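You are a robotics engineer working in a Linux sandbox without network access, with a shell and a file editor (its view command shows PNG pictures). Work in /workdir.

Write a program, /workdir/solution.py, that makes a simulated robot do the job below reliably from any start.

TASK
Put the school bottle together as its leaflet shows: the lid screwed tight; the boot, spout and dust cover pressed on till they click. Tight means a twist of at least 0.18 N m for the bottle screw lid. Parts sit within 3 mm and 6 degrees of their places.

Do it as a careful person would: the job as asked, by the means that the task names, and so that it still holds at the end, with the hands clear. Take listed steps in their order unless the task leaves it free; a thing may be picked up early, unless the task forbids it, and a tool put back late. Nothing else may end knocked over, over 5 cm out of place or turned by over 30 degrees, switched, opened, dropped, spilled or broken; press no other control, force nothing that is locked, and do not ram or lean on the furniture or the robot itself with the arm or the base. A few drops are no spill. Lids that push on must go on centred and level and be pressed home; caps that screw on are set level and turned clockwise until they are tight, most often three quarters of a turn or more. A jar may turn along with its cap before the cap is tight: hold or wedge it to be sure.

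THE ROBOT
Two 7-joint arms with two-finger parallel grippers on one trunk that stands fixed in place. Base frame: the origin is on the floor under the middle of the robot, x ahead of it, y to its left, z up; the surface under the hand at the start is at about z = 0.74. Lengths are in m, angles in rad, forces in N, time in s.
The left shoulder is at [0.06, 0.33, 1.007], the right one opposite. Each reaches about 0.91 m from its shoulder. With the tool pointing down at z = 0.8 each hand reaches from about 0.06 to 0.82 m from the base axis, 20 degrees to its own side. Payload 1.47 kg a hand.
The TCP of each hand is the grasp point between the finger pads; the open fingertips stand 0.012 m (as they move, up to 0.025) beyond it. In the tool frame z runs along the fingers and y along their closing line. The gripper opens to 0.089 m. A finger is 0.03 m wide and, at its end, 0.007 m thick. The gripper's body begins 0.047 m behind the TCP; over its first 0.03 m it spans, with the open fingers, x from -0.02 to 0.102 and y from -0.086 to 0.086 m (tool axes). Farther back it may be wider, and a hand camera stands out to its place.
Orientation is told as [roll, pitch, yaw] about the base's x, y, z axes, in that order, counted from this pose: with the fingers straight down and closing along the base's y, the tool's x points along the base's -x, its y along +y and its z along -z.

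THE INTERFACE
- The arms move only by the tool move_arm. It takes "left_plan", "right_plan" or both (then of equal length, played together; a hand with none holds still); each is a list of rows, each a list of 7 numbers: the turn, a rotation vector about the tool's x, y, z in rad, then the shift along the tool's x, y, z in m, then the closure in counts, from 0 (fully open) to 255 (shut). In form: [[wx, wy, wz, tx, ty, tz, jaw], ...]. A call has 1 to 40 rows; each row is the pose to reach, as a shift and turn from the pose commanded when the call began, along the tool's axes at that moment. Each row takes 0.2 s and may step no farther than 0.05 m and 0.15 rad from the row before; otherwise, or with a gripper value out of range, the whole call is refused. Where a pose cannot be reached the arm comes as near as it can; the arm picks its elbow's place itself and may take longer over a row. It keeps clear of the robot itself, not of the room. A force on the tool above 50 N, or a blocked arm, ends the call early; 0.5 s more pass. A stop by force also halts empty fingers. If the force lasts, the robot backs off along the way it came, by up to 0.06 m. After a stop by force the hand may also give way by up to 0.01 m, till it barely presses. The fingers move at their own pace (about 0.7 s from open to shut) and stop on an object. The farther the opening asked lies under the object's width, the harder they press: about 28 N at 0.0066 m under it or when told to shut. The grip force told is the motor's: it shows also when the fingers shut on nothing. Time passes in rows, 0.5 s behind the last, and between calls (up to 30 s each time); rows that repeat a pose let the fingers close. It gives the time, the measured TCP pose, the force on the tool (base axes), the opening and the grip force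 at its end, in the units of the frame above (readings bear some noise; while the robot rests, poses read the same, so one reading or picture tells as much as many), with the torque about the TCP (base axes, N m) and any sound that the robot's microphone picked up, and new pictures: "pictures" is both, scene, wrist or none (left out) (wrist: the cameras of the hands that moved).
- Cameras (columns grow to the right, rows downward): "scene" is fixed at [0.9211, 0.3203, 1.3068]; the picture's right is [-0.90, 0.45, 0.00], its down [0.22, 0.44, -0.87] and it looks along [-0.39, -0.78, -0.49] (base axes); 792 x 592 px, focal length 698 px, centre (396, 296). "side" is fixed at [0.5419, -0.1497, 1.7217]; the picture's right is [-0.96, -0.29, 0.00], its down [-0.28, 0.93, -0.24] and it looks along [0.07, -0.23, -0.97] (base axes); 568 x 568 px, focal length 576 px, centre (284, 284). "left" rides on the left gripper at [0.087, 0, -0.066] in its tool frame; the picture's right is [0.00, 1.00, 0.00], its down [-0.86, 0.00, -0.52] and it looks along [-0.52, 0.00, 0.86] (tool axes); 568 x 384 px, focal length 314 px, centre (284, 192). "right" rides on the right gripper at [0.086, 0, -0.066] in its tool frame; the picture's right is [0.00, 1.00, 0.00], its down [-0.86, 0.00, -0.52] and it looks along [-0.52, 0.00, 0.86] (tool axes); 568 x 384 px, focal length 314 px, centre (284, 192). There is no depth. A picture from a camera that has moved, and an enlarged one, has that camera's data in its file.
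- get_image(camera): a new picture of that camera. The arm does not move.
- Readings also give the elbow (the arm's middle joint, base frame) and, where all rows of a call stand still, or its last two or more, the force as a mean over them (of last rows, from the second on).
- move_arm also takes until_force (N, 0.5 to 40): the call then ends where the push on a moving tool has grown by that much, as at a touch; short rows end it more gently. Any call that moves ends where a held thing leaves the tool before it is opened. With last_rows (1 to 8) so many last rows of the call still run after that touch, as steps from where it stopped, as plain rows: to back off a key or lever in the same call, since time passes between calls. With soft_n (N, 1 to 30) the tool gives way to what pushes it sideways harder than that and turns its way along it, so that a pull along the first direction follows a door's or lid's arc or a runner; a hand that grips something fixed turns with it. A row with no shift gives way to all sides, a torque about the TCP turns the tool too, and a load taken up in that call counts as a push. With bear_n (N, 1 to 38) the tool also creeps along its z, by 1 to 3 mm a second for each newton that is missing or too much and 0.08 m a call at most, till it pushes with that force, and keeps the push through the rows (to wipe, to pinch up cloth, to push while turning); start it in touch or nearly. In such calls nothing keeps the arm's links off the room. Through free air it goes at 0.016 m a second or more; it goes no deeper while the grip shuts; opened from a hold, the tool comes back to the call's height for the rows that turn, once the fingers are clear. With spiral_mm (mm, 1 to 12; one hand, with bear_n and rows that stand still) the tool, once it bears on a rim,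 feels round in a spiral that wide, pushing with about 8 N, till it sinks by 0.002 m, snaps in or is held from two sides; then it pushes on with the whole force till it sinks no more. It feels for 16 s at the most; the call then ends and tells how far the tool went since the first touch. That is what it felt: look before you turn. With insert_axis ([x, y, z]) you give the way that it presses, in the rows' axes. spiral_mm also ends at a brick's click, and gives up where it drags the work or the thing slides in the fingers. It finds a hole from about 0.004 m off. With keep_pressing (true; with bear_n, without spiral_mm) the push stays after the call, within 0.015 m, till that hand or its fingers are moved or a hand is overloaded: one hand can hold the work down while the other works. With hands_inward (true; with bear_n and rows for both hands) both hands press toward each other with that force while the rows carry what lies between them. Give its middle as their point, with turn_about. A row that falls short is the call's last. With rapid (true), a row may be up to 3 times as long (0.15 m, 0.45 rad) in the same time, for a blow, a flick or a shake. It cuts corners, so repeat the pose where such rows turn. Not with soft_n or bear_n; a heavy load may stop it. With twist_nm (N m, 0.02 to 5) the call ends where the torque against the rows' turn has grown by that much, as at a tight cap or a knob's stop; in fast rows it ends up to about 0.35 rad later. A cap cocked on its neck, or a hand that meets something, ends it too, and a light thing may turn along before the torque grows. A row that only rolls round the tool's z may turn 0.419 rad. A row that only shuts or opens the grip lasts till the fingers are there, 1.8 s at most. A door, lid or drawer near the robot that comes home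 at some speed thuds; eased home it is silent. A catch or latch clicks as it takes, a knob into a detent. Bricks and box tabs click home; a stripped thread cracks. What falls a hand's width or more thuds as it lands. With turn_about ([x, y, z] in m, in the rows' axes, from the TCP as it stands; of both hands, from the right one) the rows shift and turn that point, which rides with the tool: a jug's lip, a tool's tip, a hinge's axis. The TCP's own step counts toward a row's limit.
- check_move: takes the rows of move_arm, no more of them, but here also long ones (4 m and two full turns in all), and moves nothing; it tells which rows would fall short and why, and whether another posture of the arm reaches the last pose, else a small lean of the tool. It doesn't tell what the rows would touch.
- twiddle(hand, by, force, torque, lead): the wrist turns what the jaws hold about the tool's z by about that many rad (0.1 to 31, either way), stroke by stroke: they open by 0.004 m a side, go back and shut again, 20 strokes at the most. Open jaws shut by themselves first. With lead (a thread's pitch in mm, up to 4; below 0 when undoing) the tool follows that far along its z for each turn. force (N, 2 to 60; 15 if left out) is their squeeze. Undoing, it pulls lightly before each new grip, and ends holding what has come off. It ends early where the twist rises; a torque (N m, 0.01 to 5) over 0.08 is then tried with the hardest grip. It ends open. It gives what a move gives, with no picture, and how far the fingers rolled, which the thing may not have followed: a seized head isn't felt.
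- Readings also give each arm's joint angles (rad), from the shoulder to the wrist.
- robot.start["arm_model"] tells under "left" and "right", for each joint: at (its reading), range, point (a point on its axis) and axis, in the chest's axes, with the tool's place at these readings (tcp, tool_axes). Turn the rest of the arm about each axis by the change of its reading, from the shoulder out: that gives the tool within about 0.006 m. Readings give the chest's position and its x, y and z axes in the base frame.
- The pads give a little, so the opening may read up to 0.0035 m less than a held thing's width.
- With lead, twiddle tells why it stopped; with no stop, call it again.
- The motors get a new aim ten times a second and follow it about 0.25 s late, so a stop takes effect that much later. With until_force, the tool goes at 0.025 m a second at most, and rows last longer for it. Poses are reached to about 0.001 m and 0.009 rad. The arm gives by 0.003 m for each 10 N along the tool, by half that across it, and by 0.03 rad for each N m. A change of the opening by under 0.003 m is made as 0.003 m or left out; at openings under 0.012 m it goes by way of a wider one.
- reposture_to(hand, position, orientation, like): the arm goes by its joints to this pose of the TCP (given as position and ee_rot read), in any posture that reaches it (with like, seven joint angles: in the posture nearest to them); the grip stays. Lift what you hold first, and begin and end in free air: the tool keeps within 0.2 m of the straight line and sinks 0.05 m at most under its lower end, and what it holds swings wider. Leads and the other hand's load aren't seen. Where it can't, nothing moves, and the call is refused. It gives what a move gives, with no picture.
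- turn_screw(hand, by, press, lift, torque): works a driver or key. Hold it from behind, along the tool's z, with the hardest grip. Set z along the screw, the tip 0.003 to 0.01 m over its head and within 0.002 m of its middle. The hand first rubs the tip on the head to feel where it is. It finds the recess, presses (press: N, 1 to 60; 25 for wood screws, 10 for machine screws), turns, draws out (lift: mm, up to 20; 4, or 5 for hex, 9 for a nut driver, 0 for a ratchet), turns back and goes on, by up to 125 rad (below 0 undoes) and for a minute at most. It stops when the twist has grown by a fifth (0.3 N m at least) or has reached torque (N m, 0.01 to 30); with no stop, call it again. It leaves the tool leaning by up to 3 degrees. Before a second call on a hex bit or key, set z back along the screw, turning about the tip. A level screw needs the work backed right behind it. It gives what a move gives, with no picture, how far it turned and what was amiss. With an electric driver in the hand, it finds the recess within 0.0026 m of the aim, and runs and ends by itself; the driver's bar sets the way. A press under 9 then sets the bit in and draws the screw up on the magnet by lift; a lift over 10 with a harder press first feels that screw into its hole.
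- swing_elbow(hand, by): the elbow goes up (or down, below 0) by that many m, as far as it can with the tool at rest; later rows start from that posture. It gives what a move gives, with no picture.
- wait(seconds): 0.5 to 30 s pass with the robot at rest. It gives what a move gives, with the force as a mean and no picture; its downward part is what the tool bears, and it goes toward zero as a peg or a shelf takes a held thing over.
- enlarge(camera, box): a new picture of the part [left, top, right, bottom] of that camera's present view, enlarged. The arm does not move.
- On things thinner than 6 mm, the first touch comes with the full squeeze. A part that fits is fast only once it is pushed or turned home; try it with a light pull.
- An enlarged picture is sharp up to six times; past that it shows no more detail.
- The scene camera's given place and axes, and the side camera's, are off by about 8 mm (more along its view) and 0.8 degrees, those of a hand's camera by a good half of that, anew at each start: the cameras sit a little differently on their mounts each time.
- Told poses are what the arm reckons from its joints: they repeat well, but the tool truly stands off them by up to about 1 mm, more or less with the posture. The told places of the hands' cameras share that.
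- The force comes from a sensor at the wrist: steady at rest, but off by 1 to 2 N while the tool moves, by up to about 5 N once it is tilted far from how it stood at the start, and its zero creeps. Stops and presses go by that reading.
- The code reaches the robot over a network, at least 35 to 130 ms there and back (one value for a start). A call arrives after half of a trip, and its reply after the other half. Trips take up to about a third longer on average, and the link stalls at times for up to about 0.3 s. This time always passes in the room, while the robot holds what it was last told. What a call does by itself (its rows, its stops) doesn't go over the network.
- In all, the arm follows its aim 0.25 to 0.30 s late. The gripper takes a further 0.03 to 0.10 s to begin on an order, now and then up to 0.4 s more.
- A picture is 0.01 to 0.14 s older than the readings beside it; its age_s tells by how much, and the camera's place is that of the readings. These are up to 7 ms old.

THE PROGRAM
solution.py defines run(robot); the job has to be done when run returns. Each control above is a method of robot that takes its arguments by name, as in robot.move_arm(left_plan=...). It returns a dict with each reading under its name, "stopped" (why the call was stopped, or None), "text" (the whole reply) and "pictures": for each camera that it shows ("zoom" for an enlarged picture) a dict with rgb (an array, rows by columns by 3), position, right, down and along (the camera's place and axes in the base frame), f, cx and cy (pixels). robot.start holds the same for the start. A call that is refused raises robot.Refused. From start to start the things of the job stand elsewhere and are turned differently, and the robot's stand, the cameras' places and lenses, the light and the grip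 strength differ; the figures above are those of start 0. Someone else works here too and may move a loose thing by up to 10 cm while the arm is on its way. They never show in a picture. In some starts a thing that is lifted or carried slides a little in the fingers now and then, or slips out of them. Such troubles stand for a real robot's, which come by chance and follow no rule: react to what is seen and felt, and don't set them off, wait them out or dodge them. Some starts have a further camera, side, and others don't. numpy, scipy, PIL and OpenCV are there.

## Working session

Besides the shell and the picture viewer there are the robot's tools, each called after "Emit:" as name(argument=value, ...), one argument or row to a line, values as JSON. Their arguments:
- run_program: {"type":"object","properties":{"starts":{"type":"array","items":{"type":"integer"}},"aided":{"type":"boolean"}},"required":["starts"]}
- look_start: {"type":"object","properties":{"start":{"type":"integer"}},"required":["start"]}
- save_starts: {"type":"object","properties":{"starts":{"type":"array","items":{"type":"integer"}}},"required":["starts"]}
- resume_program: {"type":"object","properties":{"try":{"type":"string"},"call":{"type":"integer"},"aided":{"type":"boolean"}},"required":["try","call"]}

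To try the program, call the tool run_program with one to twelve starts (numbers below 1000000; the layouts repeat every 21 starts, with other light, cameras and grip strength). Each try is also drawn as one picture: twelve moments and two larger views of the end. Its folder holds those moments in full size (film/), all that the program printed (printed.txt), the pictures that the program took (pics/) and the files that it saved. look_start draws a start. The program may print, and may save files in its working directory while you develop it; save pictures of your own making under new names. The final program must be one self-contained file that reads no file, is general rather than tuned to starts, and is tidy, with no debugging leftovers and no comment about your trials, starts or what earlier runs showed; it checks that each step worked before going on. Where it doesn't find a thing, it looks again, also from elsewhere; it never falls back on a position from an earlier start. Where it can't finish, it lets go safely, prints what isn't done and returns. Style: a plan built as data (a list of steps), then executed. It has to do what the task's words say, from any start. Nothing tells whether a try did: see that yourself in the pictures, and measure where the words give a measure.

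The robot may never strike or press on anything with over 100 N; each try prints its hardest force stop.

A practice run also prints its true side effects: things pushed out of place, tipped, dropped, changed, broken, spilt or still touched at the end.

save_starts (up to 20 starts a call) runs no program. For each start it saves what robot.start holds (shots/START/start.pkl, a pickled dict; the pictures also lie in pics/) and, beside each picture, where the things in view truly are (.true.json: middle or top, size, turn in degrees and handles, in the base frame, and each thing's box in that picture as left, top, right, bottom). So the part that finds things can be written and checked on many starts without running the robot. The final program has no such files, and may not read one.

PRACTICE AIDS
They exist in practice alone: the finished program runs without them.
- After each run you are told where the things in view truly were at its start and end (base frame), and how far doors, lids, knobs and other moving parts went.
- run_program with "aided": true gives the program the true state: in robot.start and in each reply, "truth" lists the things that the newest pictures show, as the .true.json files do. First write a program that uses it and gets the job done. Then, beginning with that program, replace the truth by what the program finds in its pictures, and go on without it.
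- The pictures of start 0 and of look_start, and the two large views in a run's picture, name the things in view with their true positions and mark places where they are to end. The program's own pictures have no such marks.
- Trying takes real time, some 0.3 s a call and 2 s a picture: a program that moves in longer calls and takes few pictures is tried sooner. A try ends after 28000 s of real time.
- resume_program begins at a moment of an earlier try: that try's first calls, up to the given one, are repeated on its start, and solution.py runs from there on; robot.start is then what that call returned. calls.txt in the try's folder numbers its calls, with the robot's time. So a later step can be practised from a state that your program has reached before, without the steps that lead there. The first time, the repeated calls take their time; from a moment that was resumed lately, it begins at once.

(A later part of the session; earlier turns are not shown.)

```bash
cd /workdir; sed -i 's/if not l.startswith((.left_.,.right_.,.chest.,.time_s.))/if not l.startswith(("left_","right_","chest","time_s","right joints","left joints","stopped"))/' dev/base.py; cut -c1-150 runs/004_start4/printed.txt | grep -v "^side\|^under" ; python3 - <<'E'
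import pickle,glob
from PIL import Image
o=pickle.load(open('runs/004_start4/x2.pkl','rb'))
W=Image.new('RGB',(568*4,384*4))
for i,x in enumerate([x for x in o if 'zoom' in x]):
    W.paste(Image.fromarray(x['zoom']['rgb']),(568*(i%4),384*(i//4)))
W.save('dev/m0.png')
W=Image.new('RGB',(568*3,384*3))
for i,x in enumerate([x for x in o if 'zoom' not in x]):
    W.paste(Image.fromarray(x['pic']['rgb']),(568*(i%3),384*(i//3)))
W.save('dev/m1.png')
E
```

```text
above t 4.3 p [ 0.4396 -0.3601  0.7717] rot [0.007, -0.001, 0.494] w 0.0888 gf 0.0 F [-0.2 -0.1  0.1] M [ 0.02 -0.03  0.  ] stop None ["right joints a
touch 0 ext 0.0120 t 9.3 p [ 0.4404 -0.361   0.7529] rot [0.005, -0.002, 0.494] w 0.0888 gf 0.0 F [-0.3  0.1  0.5] M [-0.04 -0.03  0.  ] stop stopped 
above t 10.7 p [ 0.4398 -0.359   0.7715] rot [-0.003, 0.002, 0.501] w 0.068 gf 0.1 F [-0.2 -0.1  0. ] M [ 0.02 -0.03  0.  ] stop None ["right joints a
touch 60 ext 0.0189 t 14.4 p [ 0.4398 -0.3595  0.7597] rot [-0.002, 0.002, 0.501] w 0.068 gf 0.1 F [ 0.  -0.2  0.8] M [ 0.05 -0.01  0.  ] stop stopped
above t 15.9 p [ 0.4406 -0.3605  0.7713] rot [-0.003, 0.002, 0.501] w 0.0467 gf 0.0 F [ 0.   0.  -0.1] M [0.01 0.   0.  ] stop None ["right joints all
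touch 120 ext 0.0231 t 18.7 p [ 0.4404 -0.3605  0.7636] rot [-0.002, 0.002, 0.501] w 0.0467 gf 0.2 F [-0.3 -0.2  0.5] M [ 0.03 -0.01  0.01] stop stopp
above t 20.2 p [ 0.4393 -0.3594  0.7717] rot [0.004, -0.006, 0.501] w 0.0259 gf 0.0 F [-0.3  0.1  0. ] M [-0.01 -0.06  0.  ] stop None ["right joints 
touch 180 ext 0.0248 t 22.5 p [ 0.4396 -0.3594  0.7654] rot [0.004, -0.006, 0.501] w 0.0259 gf 0.1 F [-0.3  0.1  0.5] M [-0.02 -0.06  0.  ] stop stopp
above t 24.0 p [ 0.4403 -0.3603  0.7718] rot [-0.004, 0.0, 0.501] w 0.0059 gf 0.0 F [-0.2 -0.1  0.1] M [ 0.02 -0.03  0.  ] stop None ["right joints al
touch 240 ext 0.0246 t 26.5 p [ 0.4403 -0.3601  0.7651] rot [-0.004, 0.0, 0.501] w 0.0059 gf 0.0 F [-0.4 -0.1  0.6] M [ 0.01 -0.05  0.01] stop stopped
converge t 28.8 p [ 0.44   -0.3596  0.8502] rot [-0.002, 0.003, 0.498] w 0.0888 gf 0.0 F [-0.2 -0.1  0.2] M [ 0.02 -0.04 -0.01] stop None ["right join
converge t 29.9 p [ 0.4399 -0.3606  0.85  ] rot [-0.002, 0.003, 0.498] w 0.0888 gf 0.0 F [-0.2  0.   0.2] M [ 0.   -0.04  0.  ] stop None ["right join
converge t 30.9 p [ 0.4401 -0.3601  0.85  ] rot [0.005, 0.0, 0.508] w 0.0888 gf 0.0 F [-0.2  0.1  0. ] M [-0.02 -0.03  0.  ] stop None ["right joints 
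converge t 32.0 p [ 0.4399 -0.3602  0.85  ] rot [0.002, -0.007, 0.497] w 0.0888 gf 0.1 F [-0.1  0.1  0.2] M [-0.02 -0.03  0.  ] stop None ["right join
converge t 33.0 p [ 0.4401 -0.3601  0.85  ] rot [-0.002, 0.004, 0.497] w 0.0888 gf 0.0 F [-0.2 -0.1  0.2] M [ 0.02 -0.04  0.  ] stop None ["right join
converge t 34.1 p [ 0.44   -0.3601  0.85  ] rot [-0.002, 0.004, 0.497] w 0.0888 gf 0.0 F [-0.3  0.   0.2] M [ 0.   -0.05  0.  ] stop None ["right join
left t 37.0 p [ 0.4624 -0.1533  0.9903] rot [-0.005, -1.023, -0.599] w 0.0888 gf 0.1 F [-0.8  0.9 -2.3] M [-0.24 -0.3  -0.04] stop None ["left joints 
bottle boot at t 42.5 p [ 0.638  -0.3864  0.7692] rot [-0.002, 0.002, 0.501] w 0.0815 gf 0.0 F [-0.5 -0.1  0. ] M [ 0.02 -0.08  0.  ] stop None ["righ
gripped t 44.3 p [ 0.6383 -0.3863  0.7713] rot [-0.005, 0.0, 0.501] w 0.0435 gf 24.9 F [-1.9  0.   5.2] M [0.05 0.02 0.04] stop None ["right joints al
down t 59.1 p [ 0.6378 -0.3857  0.7717] rot [0.0, 0.002, 0.501] w 0.0432 gf 23.7 F [-0.4 -0.2  0.7] M [ 0.01 -0.05  0.  ] stop stopped in row 12 (righ
grip band at t 66.8 p [ 0.5588 -0.552   0.7707] rot [-0.003, 0.002, 0.499] w 0.0783 gf 0.0 F [-0.4 -0.1  0.2] M [ 0.02 -0.07  0.  ] stop None ["right 
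gripped t 68.5 p [ 0.5587 -0.5521  0.7708] rot [-0.003, 0.002, 0.499] w 0.0589 gf 27.8 F [-0.4 -0.1  0.4] M [ 0.03 -0.06  0.  ] stop None ["right join
down t 85.6 p [ 0.5585 -0.5521  0.7709] rot [-0.002, -0.002, 0.497] w 0.0589 gf 27.8 F [-0.5 -0.1  0.5] M [ 0.01 -0.06  0.  ] stop stopped in row 14 (
carry loop at t 92.4 p [ 0.4619 -0.4638  0.7655] rot [-0.002, 0.0, 0.607] w 0.0689 gf 0.0 F [-0.4 -0.1  0.5] M [ 0.03 -0.06 -0.01] stop None ["right j
gripped t 93.9 p [ 0.462  -0.4638  0.7657] rot [-0.002, 0.0, 0.607] w 0.0489 gf 27.6 F [-0.4 -0.2  0.4] M [ 0.04 -0.06  0.  ] stop None ["right joints
down t 109.8 p [ 0.4628 -0.4644  0.7657] rot [0.005, -0.005, 0.615] w 0.0489 gf 27.9 F [-0.4  0.   0.8] M [ 0.   -0.03  0.  ] stop stopped in row 12 (
bottle screw lid at t 116.5 p [ 0.5511 -0.4341  0.767 ] rot [0.002, -0.003, 0.506] w 0.0689 gf 0.0 F [-0.3 -0.1  0.2] M [ 0.02 -0.04 -0.01] stop None 
gripped t 118.0 p [ 0.5511 -0.4342  0.7671] rot [0.002, -0.003, 0.506] w 0.0475 gf 28.1 F [-0.3 -0.2  0.4] M [ 0.03 -0.05  0.  ] stop None ["right joi
down t 134.9 p [ 0.5522 -0.4346  0.7674] rot [0.004, 0.0, 0.497] w 0.0475 gf 28.1 F [-0.2 -0.1  0.6] M [ 0.02 -0.05  0.  ] stop stopped in row 12 (rig
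drinking spout at t 142.9 p [ 0.5134 -0.2584  0.7677] rot [-0.002, 0.002, 0.501] w 0.0435 gf 0.0 F [-0.2 -0.3  0.4] M [ 0.05 -0.03 -0.01] stop None ["
gripped t 144.2 p [ 0.5135 -0.2585  0.7678] rot [-0.004, 0.002, 0.501] w 0.0235 gf 28.0 F [-0.2 -0.4  0.4] M [ 0.06 -0.03  0.  ] stop None ["right joi
down t 159.1 p [ 0.5142 -0.2581  0.7678] rot [-0.005, 0.004, 0.501] w 0.0235 gf 28.2 F [-0.2  0.   0.4] M [ 0.02 -0.03  0.  ] stop stopped in row 13 (
dust cover at t 165.3 p [ 0.5823 -0.2699  0.7794] rot [0.004, -0.002, 0.499] w 0.0575 gf 0.1 F [-0.4  0.   0.3] M [ 0.02 -0.06  0.  ] stop None ["righ
gripped t 167.1 p [ 0.5824 -0.2698  0.7798] rot [-0.002, 0.002, 0.497] w 0.0343 gf 26.7 F [-0.2 -0.1  0.4] M [ 0.02 -0.04  0.  ] stop None ["right joi
down t 181.7 p [ 0.5822 -0.2704  0.7798] rot [0.002, 0.003, 0.503] w 0.0343 gf 26.8 F [-0.4 -0.4  0.7] M [ 0.05 -0.04  0.  ] stop stopped in row 13 (r
fruit basket insert at t 188.1 p [ 0.6976 -0.2709  0.8194] rot [-0.005, -0.003, 0.497] w 0.0583 gf 0.0 F [-0.1 -0.3  0.4] M [ 0.06 -0.01  0.  ] stop N
gripped t 189.9 p [ 0.6977 -0.2709  0.8196] rot [-0.005, -0.003, 0.497] w 0.0367 gf 27.9 F [ 0.  -0.3  0.4] M [0.05 0.   0.  ] stop None ["right joint
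down t 204.4 p [ 0.6986 -0.2714  0.8196] rot [-0.007, 0.0, 0.501] w 0.0367 gf 27.8 F [-0.1 -0.2  1. ] M [ 0.03 -0.05  0.  ] stop stopped in row 12 (ri
school bottle at t 210.2 p [ 0.7468 -0.1521  0.892 ] rot [0.005, -0.002, 0.501] w 0.0567 gf 0.1 F [-0.1 -0.2  0.5] M [ 0.03 -0.02  0.  ] stop None ["r
gripped t 211.4 p [ 0.747  -0.1516  0.8921] rot [-0.002, 0.001, 0.501] w 0.0373 gf 27.8 F [-0.1 -0.3  0.5] M [ 0.06 -0.02  0.  ] stop None ["right joi
down t 225.6 p [ 0.7478 -0.1519  0.8911] rot [-0.005, 0.002, 0.501] w 0.0373 gf 28.1 F [ 0.  -0.1  1.2] M [ 0.07 -0.01  0.  ] stop stopped in row 13 (
```

View /workdir/dev/m0.png

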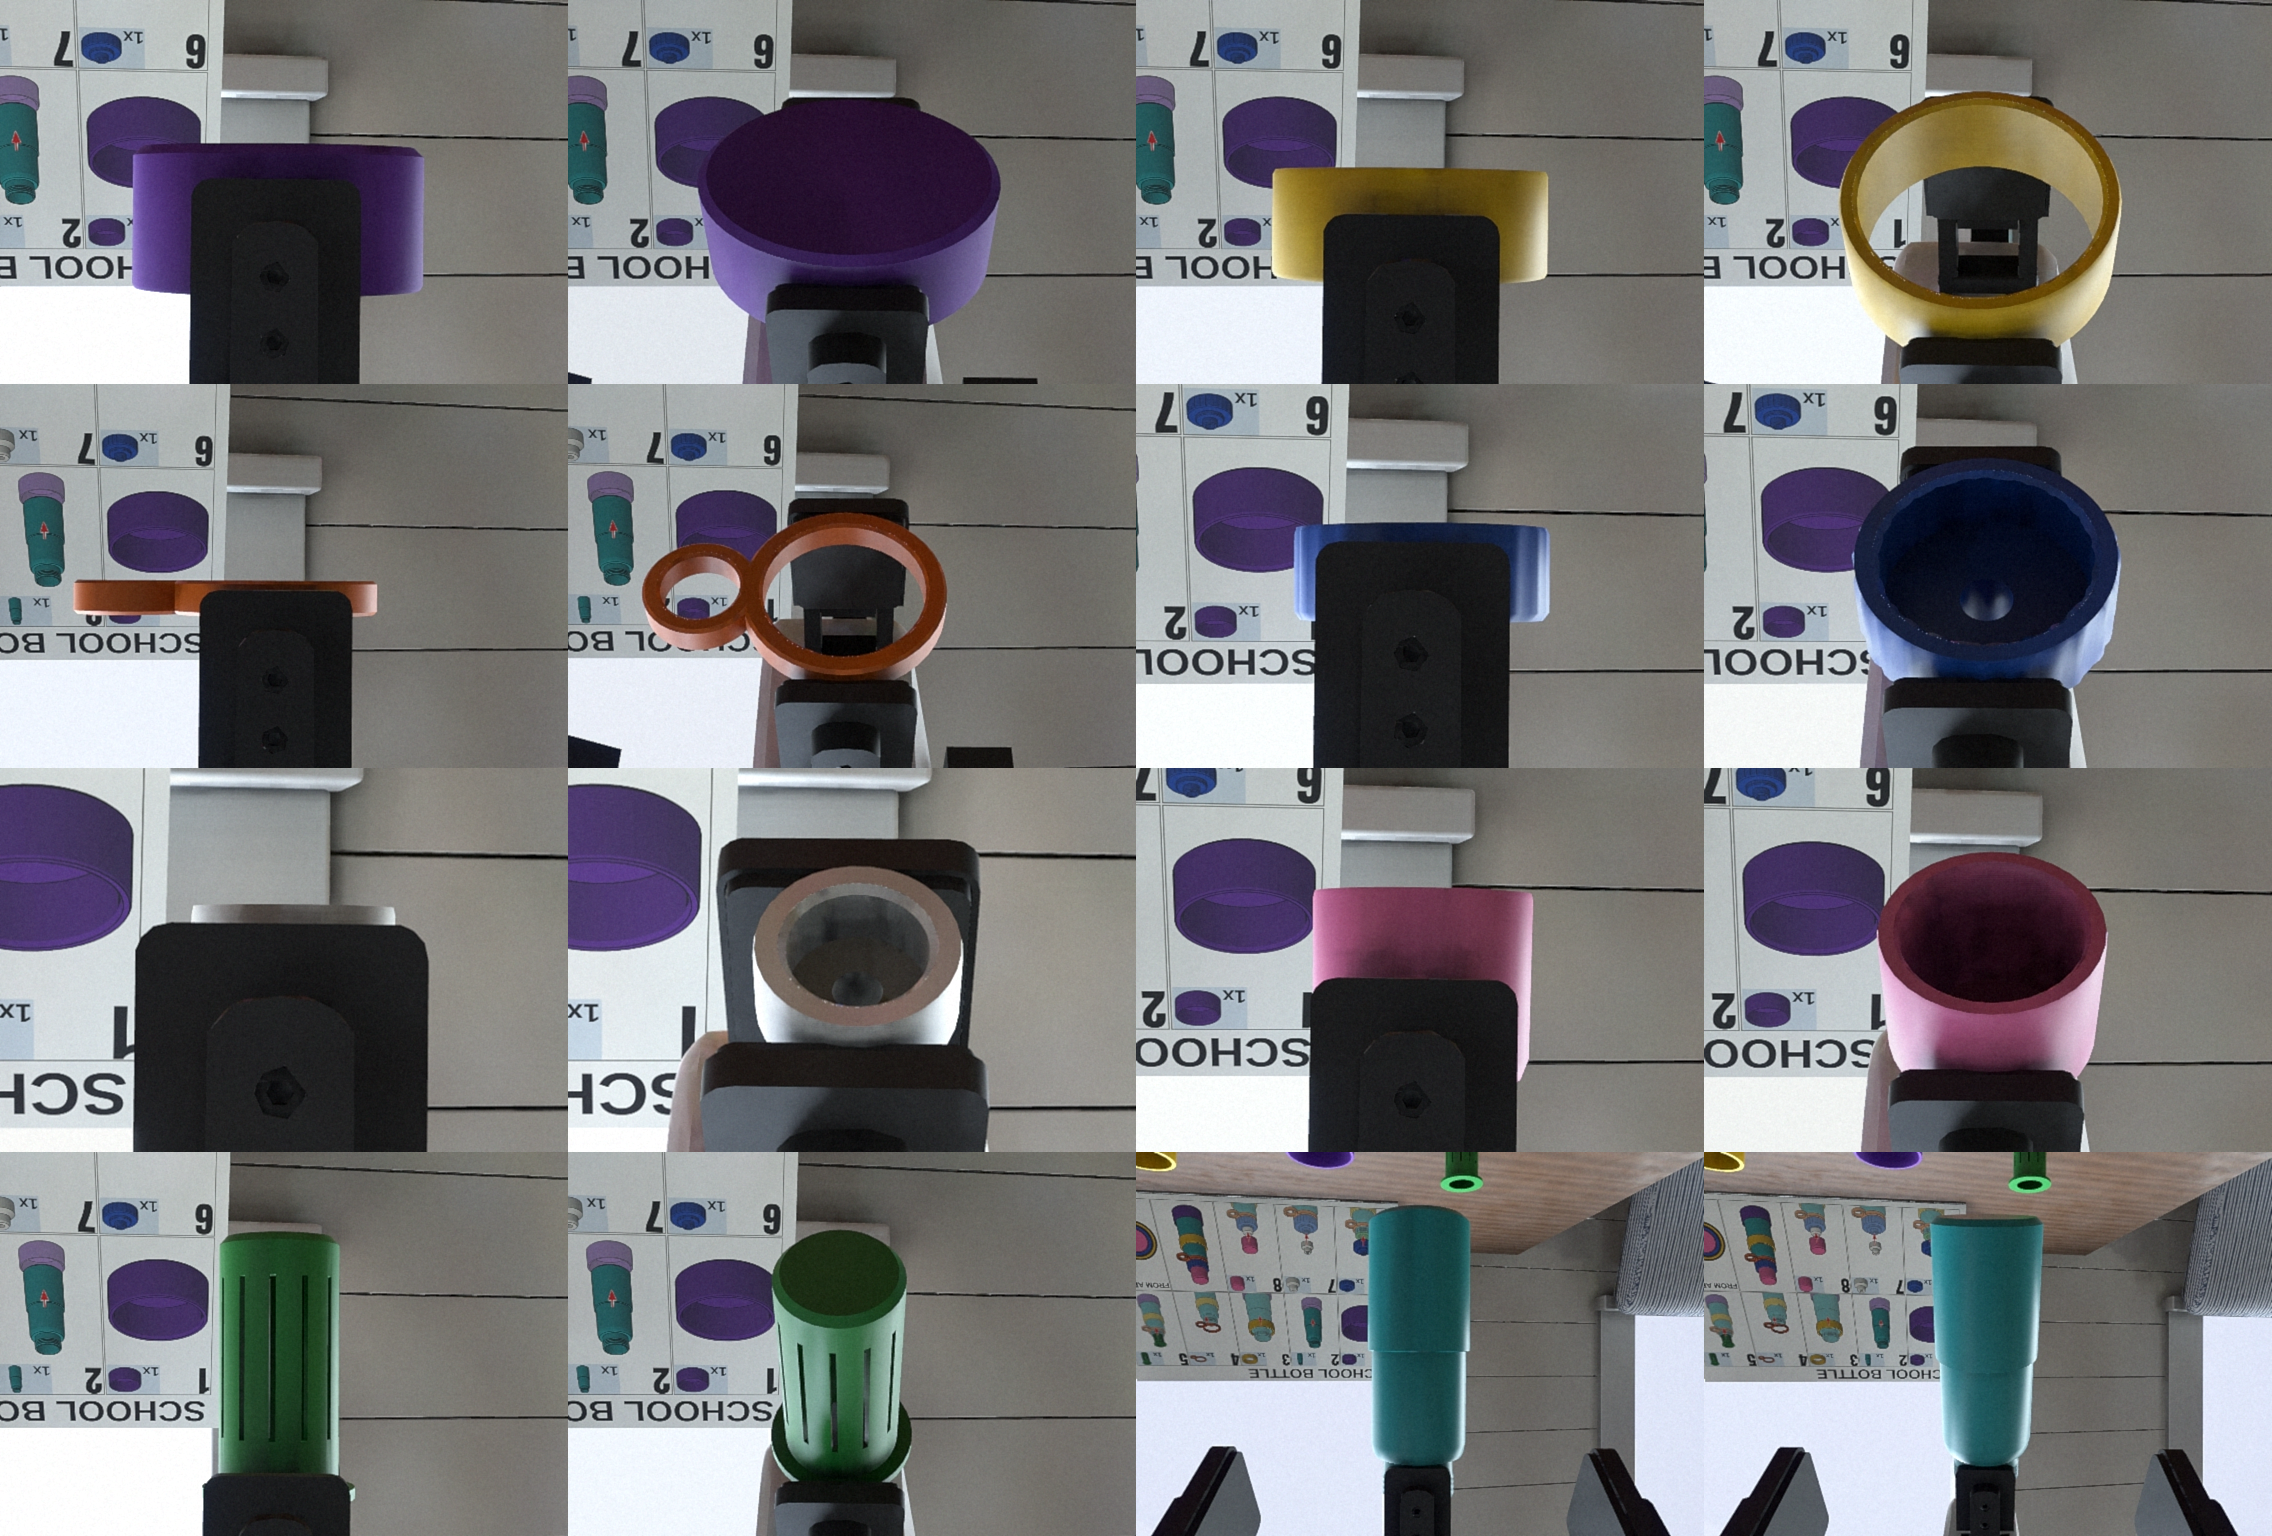

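View /workdir/dev/m1.png

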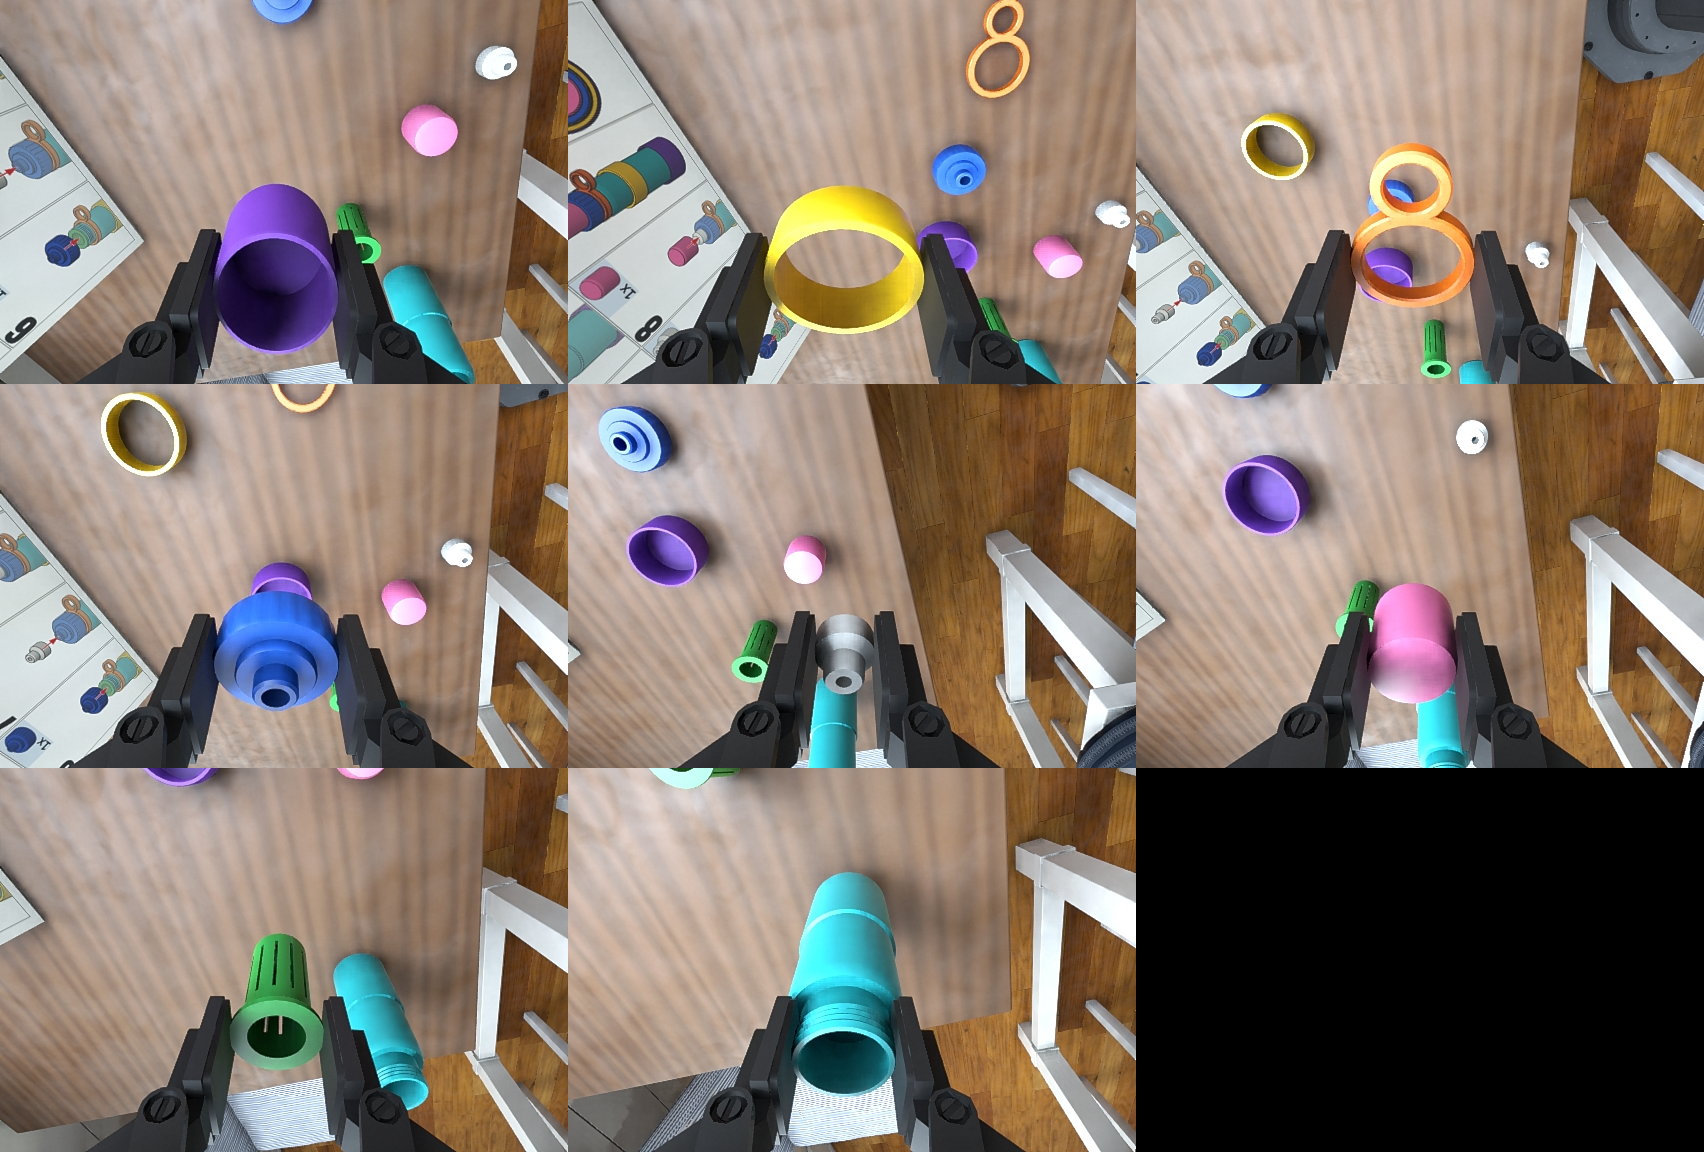

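Emit:
save_starts(
  starts=[21,22,23,24,25,26,27,28,29,30,31,32,33,34,35,36,37,38,39,40],
)

```text
shots/21: start.pkl, pics/000_scene.true.json, pics/000_right.true.json, pics/000_left.true.json, pics/000_side.true.json
shots/22: start.pkl, pics/000_scene.true.json, pics/000_right.true.json, pics/000_left.true.json, pics/000_side.true.json
shots/23: start.pkl, pics/000_scene.true.json, pics/000_right.true.json, pics/000_left.true.json, pics/000_side.true.json
shots/24: start.pkl, pics/000_scene.true.json, pics/000_right.true.json, pics/000_left.true.json, pics/000_side.true.json
shots/25: start.pkl, pics/000_scene.true.json, pics/000_right.true.json, pics/000_left.true.json, pics/000_side.true.json
shots/26: start.pkl, pics/000_scene.true.json, pics/000_right.true.json, pics/000_left.true.json, pics/000_side.true.json
shots/27: start.pkl, pics/000_scene.true.json, pics/000_right.true.json, pics/000_left.true.json, pics/000_side.true.json
shots/28: start.pkl, pics/000_scene.true.json, pics/000_right.true.json, pics/000_left.true.json, pics/000_side.true.json
shots/29: start.pkl, pics/000_scene.true.json, pics/000_right.true.json, pics/000_left.true.json, pics/000_side.true.json
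shots/30: start.pkl, pics/000_scene.true.json, pics/000_right.true.json, pics/000_left.true.json, pics/000_side.true.json
shots/31: start.pkl, pics/000_scene.true.json, pics/000_right.true.json, pics/000_left.true.json, pics/000_side.true.json
shots/32: start.pkl, pics/000_scene.true.json, pics/000_right.true.json, pics/000_left.true.json, pics/000_side.true.json
shots/33: start.pkl, pics/000_scene.true.json, pics/000_right.true.json, pics/000_left.true.json, pics/000_side.true.json
shots/34: start.pkl, pics/000_scene.true.json, pics/000_right.true.json, pics/000_left.true.json, pics/000_side.true.json
shots/35: start.pkl, pics/000_scene.true.json, pics/000_right.true.json, pics/000_left.true.json, pics/000_side.true.json
shots/36: start.pkl, pics/000_scene.true.json, pics/000_right.true.json, pics/000_left.true.json, pics/000_side.true.json
shots/37: start.pkl, pics/000_scene.true.json, pics/000_right.true.json, pics/000_left.true.json, pics/000_side.true.json
shots/38: start.pkl, pics/000_scene.true.json, pics/000_right.true.json, pics/000_left.true.json, pics/000_side.true.json
shots/39: start.pkl, pics/000_scene.true.json, pics/000_right.true.json, pics/000_left.true.json, pics/000_side.true.json
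shots/40: start.pkl, pics/000_scene.true.json, pics/000_right.true.json, pics/000_left.true.json, pics/000_side.true.json
```

Emit:
save_starts(
  starts=[42,43,44,45,46,47,48,49,50,51,52,53,54,55,56,57,58,59,60,61],
)

```text
shots/42: start.pkl, pics/000_scene.true.json, pics/000_right.true.json, pics/000_left.true.json, pics/000_side.true.json
shots/43: start.pkl, pics/000_scene.true.json, pics/000_right.true.json, pics/000_left.true.json, pics/000_side.true.json
shots/44: start.pkl, pics/000_scene.true.json, pics/000_right.true.json, pics/000_left.true.json, pics/000_side.true.json
shots/45: start.pkl, pics/000_scene.true.json, pics/000_right.true.json, pics/000_left.true.json, pics/000_side.true.json
shots/46: start.pkl, pics/000_scene.true.json, pics/000_right.true.json, pics/000_left.true.json, pics/000_side.true.json
shots/47: start.pkl, pics/000_scene.true.json, pics/000_right.true.json, pics/000_left.true.json, pics/000_side.true.json
shots/48: start.pkl, pics/000_scene.true.json, pics/000_right.true.json, pics/000_left.true.json, pics/000_side.true.json
shots/49: start.pkl, pics/000_scene.true.json, pics/000_right.true.json, pics/000_left.true.json, pics/000_side.true.json
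shots/50: start.pkl, pics/000_scene.true.json, pics/000_right.true.json, pics/000_left.true.json, pics/000_side.true.json
shots/51: start.pkl, pics/000_scene.true.json, pics/000_right.true.json, pics/000_left.true.json, pics/000_side.true.json
shots/52: start.pkl, pics/000_scene.true.json, pics/000_right.true.json, pics/000_left.true.json, pics/000_side.true.json
shots/53: start.pkl, pics/000_scene.true.json, pics/000_right.true.json, pics/000_left.true.json, pics/000_side.true.json
shots/54: start.pkl, pics/000_scene.true.json, pics/000_right.true.json, pics/000_left.true.json, pics/000_side.true.json
shots/55: start.pkl, pics/000_scene.true.json, pics/000_right.true.json, pics/000_left.true.json, pics/000_side.true.json
shots/56: start.pkl, pics/000_scene.true.json, pics/000_right.true.json, pics/000_left.true.json, pics/000_side.true.json
shots/57: start.pkl, pics/000_scene.true.json, pics/000_right.true.json, pics/000_left.true.json, pics/000_side.true.json
shots/58: start.pkl, pics/000_scene.true.json, pics/000_right.true.json, pics/000_left.true.json, pics/000_side.true.json
shots/59: start.pkl, pics/000_scene.true.json, pics/000_right.true.json, pics/000_left.true.json, pics/000_side.true.json
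shots/60: start.pkl, pics/000_scene.true.json, pics/000_right.true.json, pics/000_left.true.json, pics/000_side.true.json
shots/61: start.pkl, pics/000_scene.true.json, pics/000_right.true.json, pics/000_left.true.json, pics/000_side.true.json
```

```bash
cd /workdir; python3 - <<'E'
import pickle,os,numpy as np,json
for s in sorted(map(int,os.listdir('shots'))):
    st=pickle.load(open(f'shots/{s}/start.pkl','rb'))
    b=[t['centre'] for t in json.load(open(f'shots/{s}/pics/000_scene.true.json'))['things'] if t['name']=='bottle boot']
    print(s,' '.join('%s %3d %.2f'%(c[:2],np.median(p['rgb']),(p['rgb'].min(2)>250).mean()) for c,p in st['pictures'].items()),b)
E
```

```text
0 sc 118 0.01 ri 254 0.61 le  82 0.00 si 146 0.03 [[0.628, -0.436, 0.755]]
1 sc 116 0.00 ri 136 0.00 le 103 0.01 si 122 0.06 [[0.612, -0.397, 0.755]]
2 sc 105 0.01 ri 130 0.00 le  81 0.00 si 137 0.03 [[0.612, -0.411, 0.755]]
3 sc 109 0.01 ri 130 0.00 le  79 0.00 si  96 0.00 [[0.701, -0.393, 0.755]]
4 sc 125 0.00 ri 154 0.01 le  79 0.00 si 148 0.06 [[0.638, -0.386, 0.755]]
5 sc 116 0.04 ri 162 0.01 le  79 0.00 si 126 0.07 [[0.619, -0.41, 0.755]]
6 sc 143 0.03 ri 135 0.00 le  90 0.00 si 102 0.00 [[0.667, -0.358, 0.755]]
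7 sc 143 0.03 ri 164 0.02 le  87 0.00 si 134 0.06 [[0.665, -0.422, 0.755]]
8 sc 136 0.00 ri 124 0.00 le  88 0.00 si 119 0.05 [[0.626, -0.382, 0.755]]
9 sc 130 0.00 ri 155 0.01 le  84 0.00 si 151 0.05 [[0.662, -0.44, 0.755]]
10 sc 149 0.02 ri 136 0.01 le  86 0.00 si 129 0.03 [[0.662, -0.361, 0.755]]
11 sc 112 0.01 ri 150 0.01 le  98 0.00 si 136 0.01 [[0.616, -0.389, 0.755]]
12 sc 126 0.02 ri 143 0.00 le  80 0.00 si 120 0.01 [[0.679, -0.376, 0.755]]
13 sc 130 0.00 ri 152 0.01 le  85 0.00 si 112 0.00 [[0.627, -0.39, 0.755]]
14 sc 130 0.04 ri 144 0.00 le  81 0.00 si 115 0.00 [[0.677, -0.373, 0.755]]
15 sc 109 0.00 ri 149 0.00 le  98 0.00 si 126 0.06 [[0.666, -0.389, 0.755]]
16 sc 133 0.01 ri 145 0.01 le  89 0.00 si 115 0.01 [[0.672, -0.385, 0.755]]
17 sc 141 0.02 ri 125 0.00 le  90 0.00 si 124 0.01 [[0.698, -0.412, 0.755]]
18 sc 147 0.01 ri 150 0.01 le 105 0.02 si 144 0.00 [[0.633, -0.437, 0.755]]
19 sc 132 0.00 ri 164 0.01 le  87 0.00 si 139 0.02 [[0.655, -0.43, 0.755]]
21 sc 156 0.06 ri 167 0.01 le  85 0.00 si 106 0.00 [[0.628, -0.436, 0.755]]
22 sc 111 0.03 ri 149 0.01 le  86 0.00 si 130 0.01 [[0.612, -0.397, 0.755]]
23 sc 113 0.01 ri 136 0.00 le  85 0.00 si 102 0.06 [[0.613, -0.411, 0.755]]
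24 sc 140 0.10 ri 135 0.01 le  85 0.00 si 126 0.01 [[0.702, -0.393, 0.755]]
25 sc 113 0.03 ri 150 0.01 le  93 0.00 si 116 0.00 [[0.638, -0.386, 0.755]]
26 sc 151 0.03 ri 156 0.01 le  78 0.00 si 116 0.04 [[0.619, -0.41, 0.755]]
27 sc 114 0.00 ri 122 0.00 le  78 0.00 si 131 0.00 [[0.667, -0.358, 0.755]]
28 sc 105 0.00 ri 133 0.00 le  95 0.00 si 122 0.01 [[0.665, -0.422, 0.755]]
29 sc  99 0.00 ri 123 0.00 le  87 0.00 si 135 0.06 [[0.626, -0.382, 0.755]]
30 sc 126 0.06 ri 171 0.01 le  71 0.00 si 137 0.02 [[0.662, -0.44, 0.755]]
31 sc 102 0.00 ri 143 0.01 le  84 0.00 si 128 0.00 [[0.662, -0.361, 0.755]]
32 sc 116 0.00 ri 134 0.00 le  90 0.00 si 150 0.07 [[0.616, -0.389, 0.755]]
33 sc 105 0.00 ri 143 0.01 le  92 0.01 si 114 0.00 [[0.679, -0.376, 0.755]]
34 sc 125 0.00 ri 156 0.01 le  70 0.00 si 144 0.11 [[0.627, -0.39, 0.755]]
35 sc 111 0.02 ri 137 0.00 le  74 0.00 si 131 0.05 [[0.677, -0.373, 0.755]]
36 sc 123 0.02 ri 146 0.01 le  89 0.00 si 147 0.05 [[0.666, -0.389, 0.755]]
37 sc 124 0.01 ri 143 0.01 le  87 0.01 si 109 0.00 [[0.672, -0.385, 0.755]]
38 sc 121 0.02 ri 135 0.00 le 102 0.03 si 122 0.01 [[0.698, -0.412, 0.755]]
39 sc 153 0.06 ri 140 0.00 le  91 0.00 si 114 0.05 [[0.633, -0.437, 0.755]]
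40 sc 136 0.00 ri 171 0.03 le  91 0.01 si 120 0.03 [[0.655, -0.43, 0.755]]
42 sc 106 0.00 ri 151 0.01 le  88 0.00 si 122 0.02 [[0.628, -0.436, 0.755]]
43 sc 136 0.02 ri 152 0.01 le  79 0.00 si 122 0.08 [[0.612, -0.397, 0.755]]
44 sc 106 0.01 ri 127 0.00 le  97 0.01 si 131 0.03 [[0.613, -0.411, 0.755]]
45 sc 131 0.01 ri 132 0.00 le  79 0.00 si 118 0.05 [[0.702, -0.393, 0.755]]
46 sc 129 0.00 ri 141 0.01 le  90 0.00 si  98 0.03 [[0.638, -0.386, 0.755]]
47 sc 119 0.05 ri 137 0.00 le 103 0.01 si 132 0.03 [[0.619, -0.41, 0.755]]
48 sc 115 0.00 ri 125 0.00 le  91 0.00 si 129 0.01 [[0.667, -0.358, 0.755]]
49 sc 112 0.01 ri 134 0.00 le  85 0.01 si 127 0.00 [[0.665, -0.422, 0.755]]
50 sc 114 0.02 ri 119 0.00 le  83 0.00 si 114 0.01 [[0.626, -0.382, 0.755]]
51 sc 110 0.00 ri 155 0.01 le  74 0.00 si 131 0.00 [[0.662, -0.44, 0.755]]
52 sc 140 0.02 ri 169 0.01 le  97 0.02 si 123 0.08 [[0.662, -0.361, 0.755]]
53 sc 109 0.00 ri 137 0.01 le  98 0.01 si 126 0.00 [[0.616, -0.389, 0.755]]
54 sc 114 0.05 ri 145 0.00 le  88 0.00 si  95 0.00 [[0.679, -0.376, 0.755]]
55 sc 129 0.03 ri 140 0.00 le  89 0.00 si 133 0.00 [[0.627, -0.391, 0.755]]
56 sc 127 0.00 ri 149 0.01 le  85 0.01 si 123 0.04 [[0.677, -0.373, 0.755]]
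57 sc 108 0.01 ri 124 0.00 le  72 0.00 si 107 0.01 [[0.666, -0.389, 0.755]]
58 sc 117 0.00 ri 139 0.00 le  85 0.00 si 112 0.01 [[0.672, -0.385, 0.755]]
59 sc  95 0.00 ri 122 0.00 le  99 0.03 si 124 0.00 [[0.698, -0.412, 0.755]]
60 sc 115 0.03 ri 132 0.00 le  82 0.00 si 136 0.01 [[0.633, -0.437, 0.755]]
61 sc 113 0.00 ri 145 0.01 le  77 0.00 si 118 0.04 [[0.655, -0.43, 0.755]]
```

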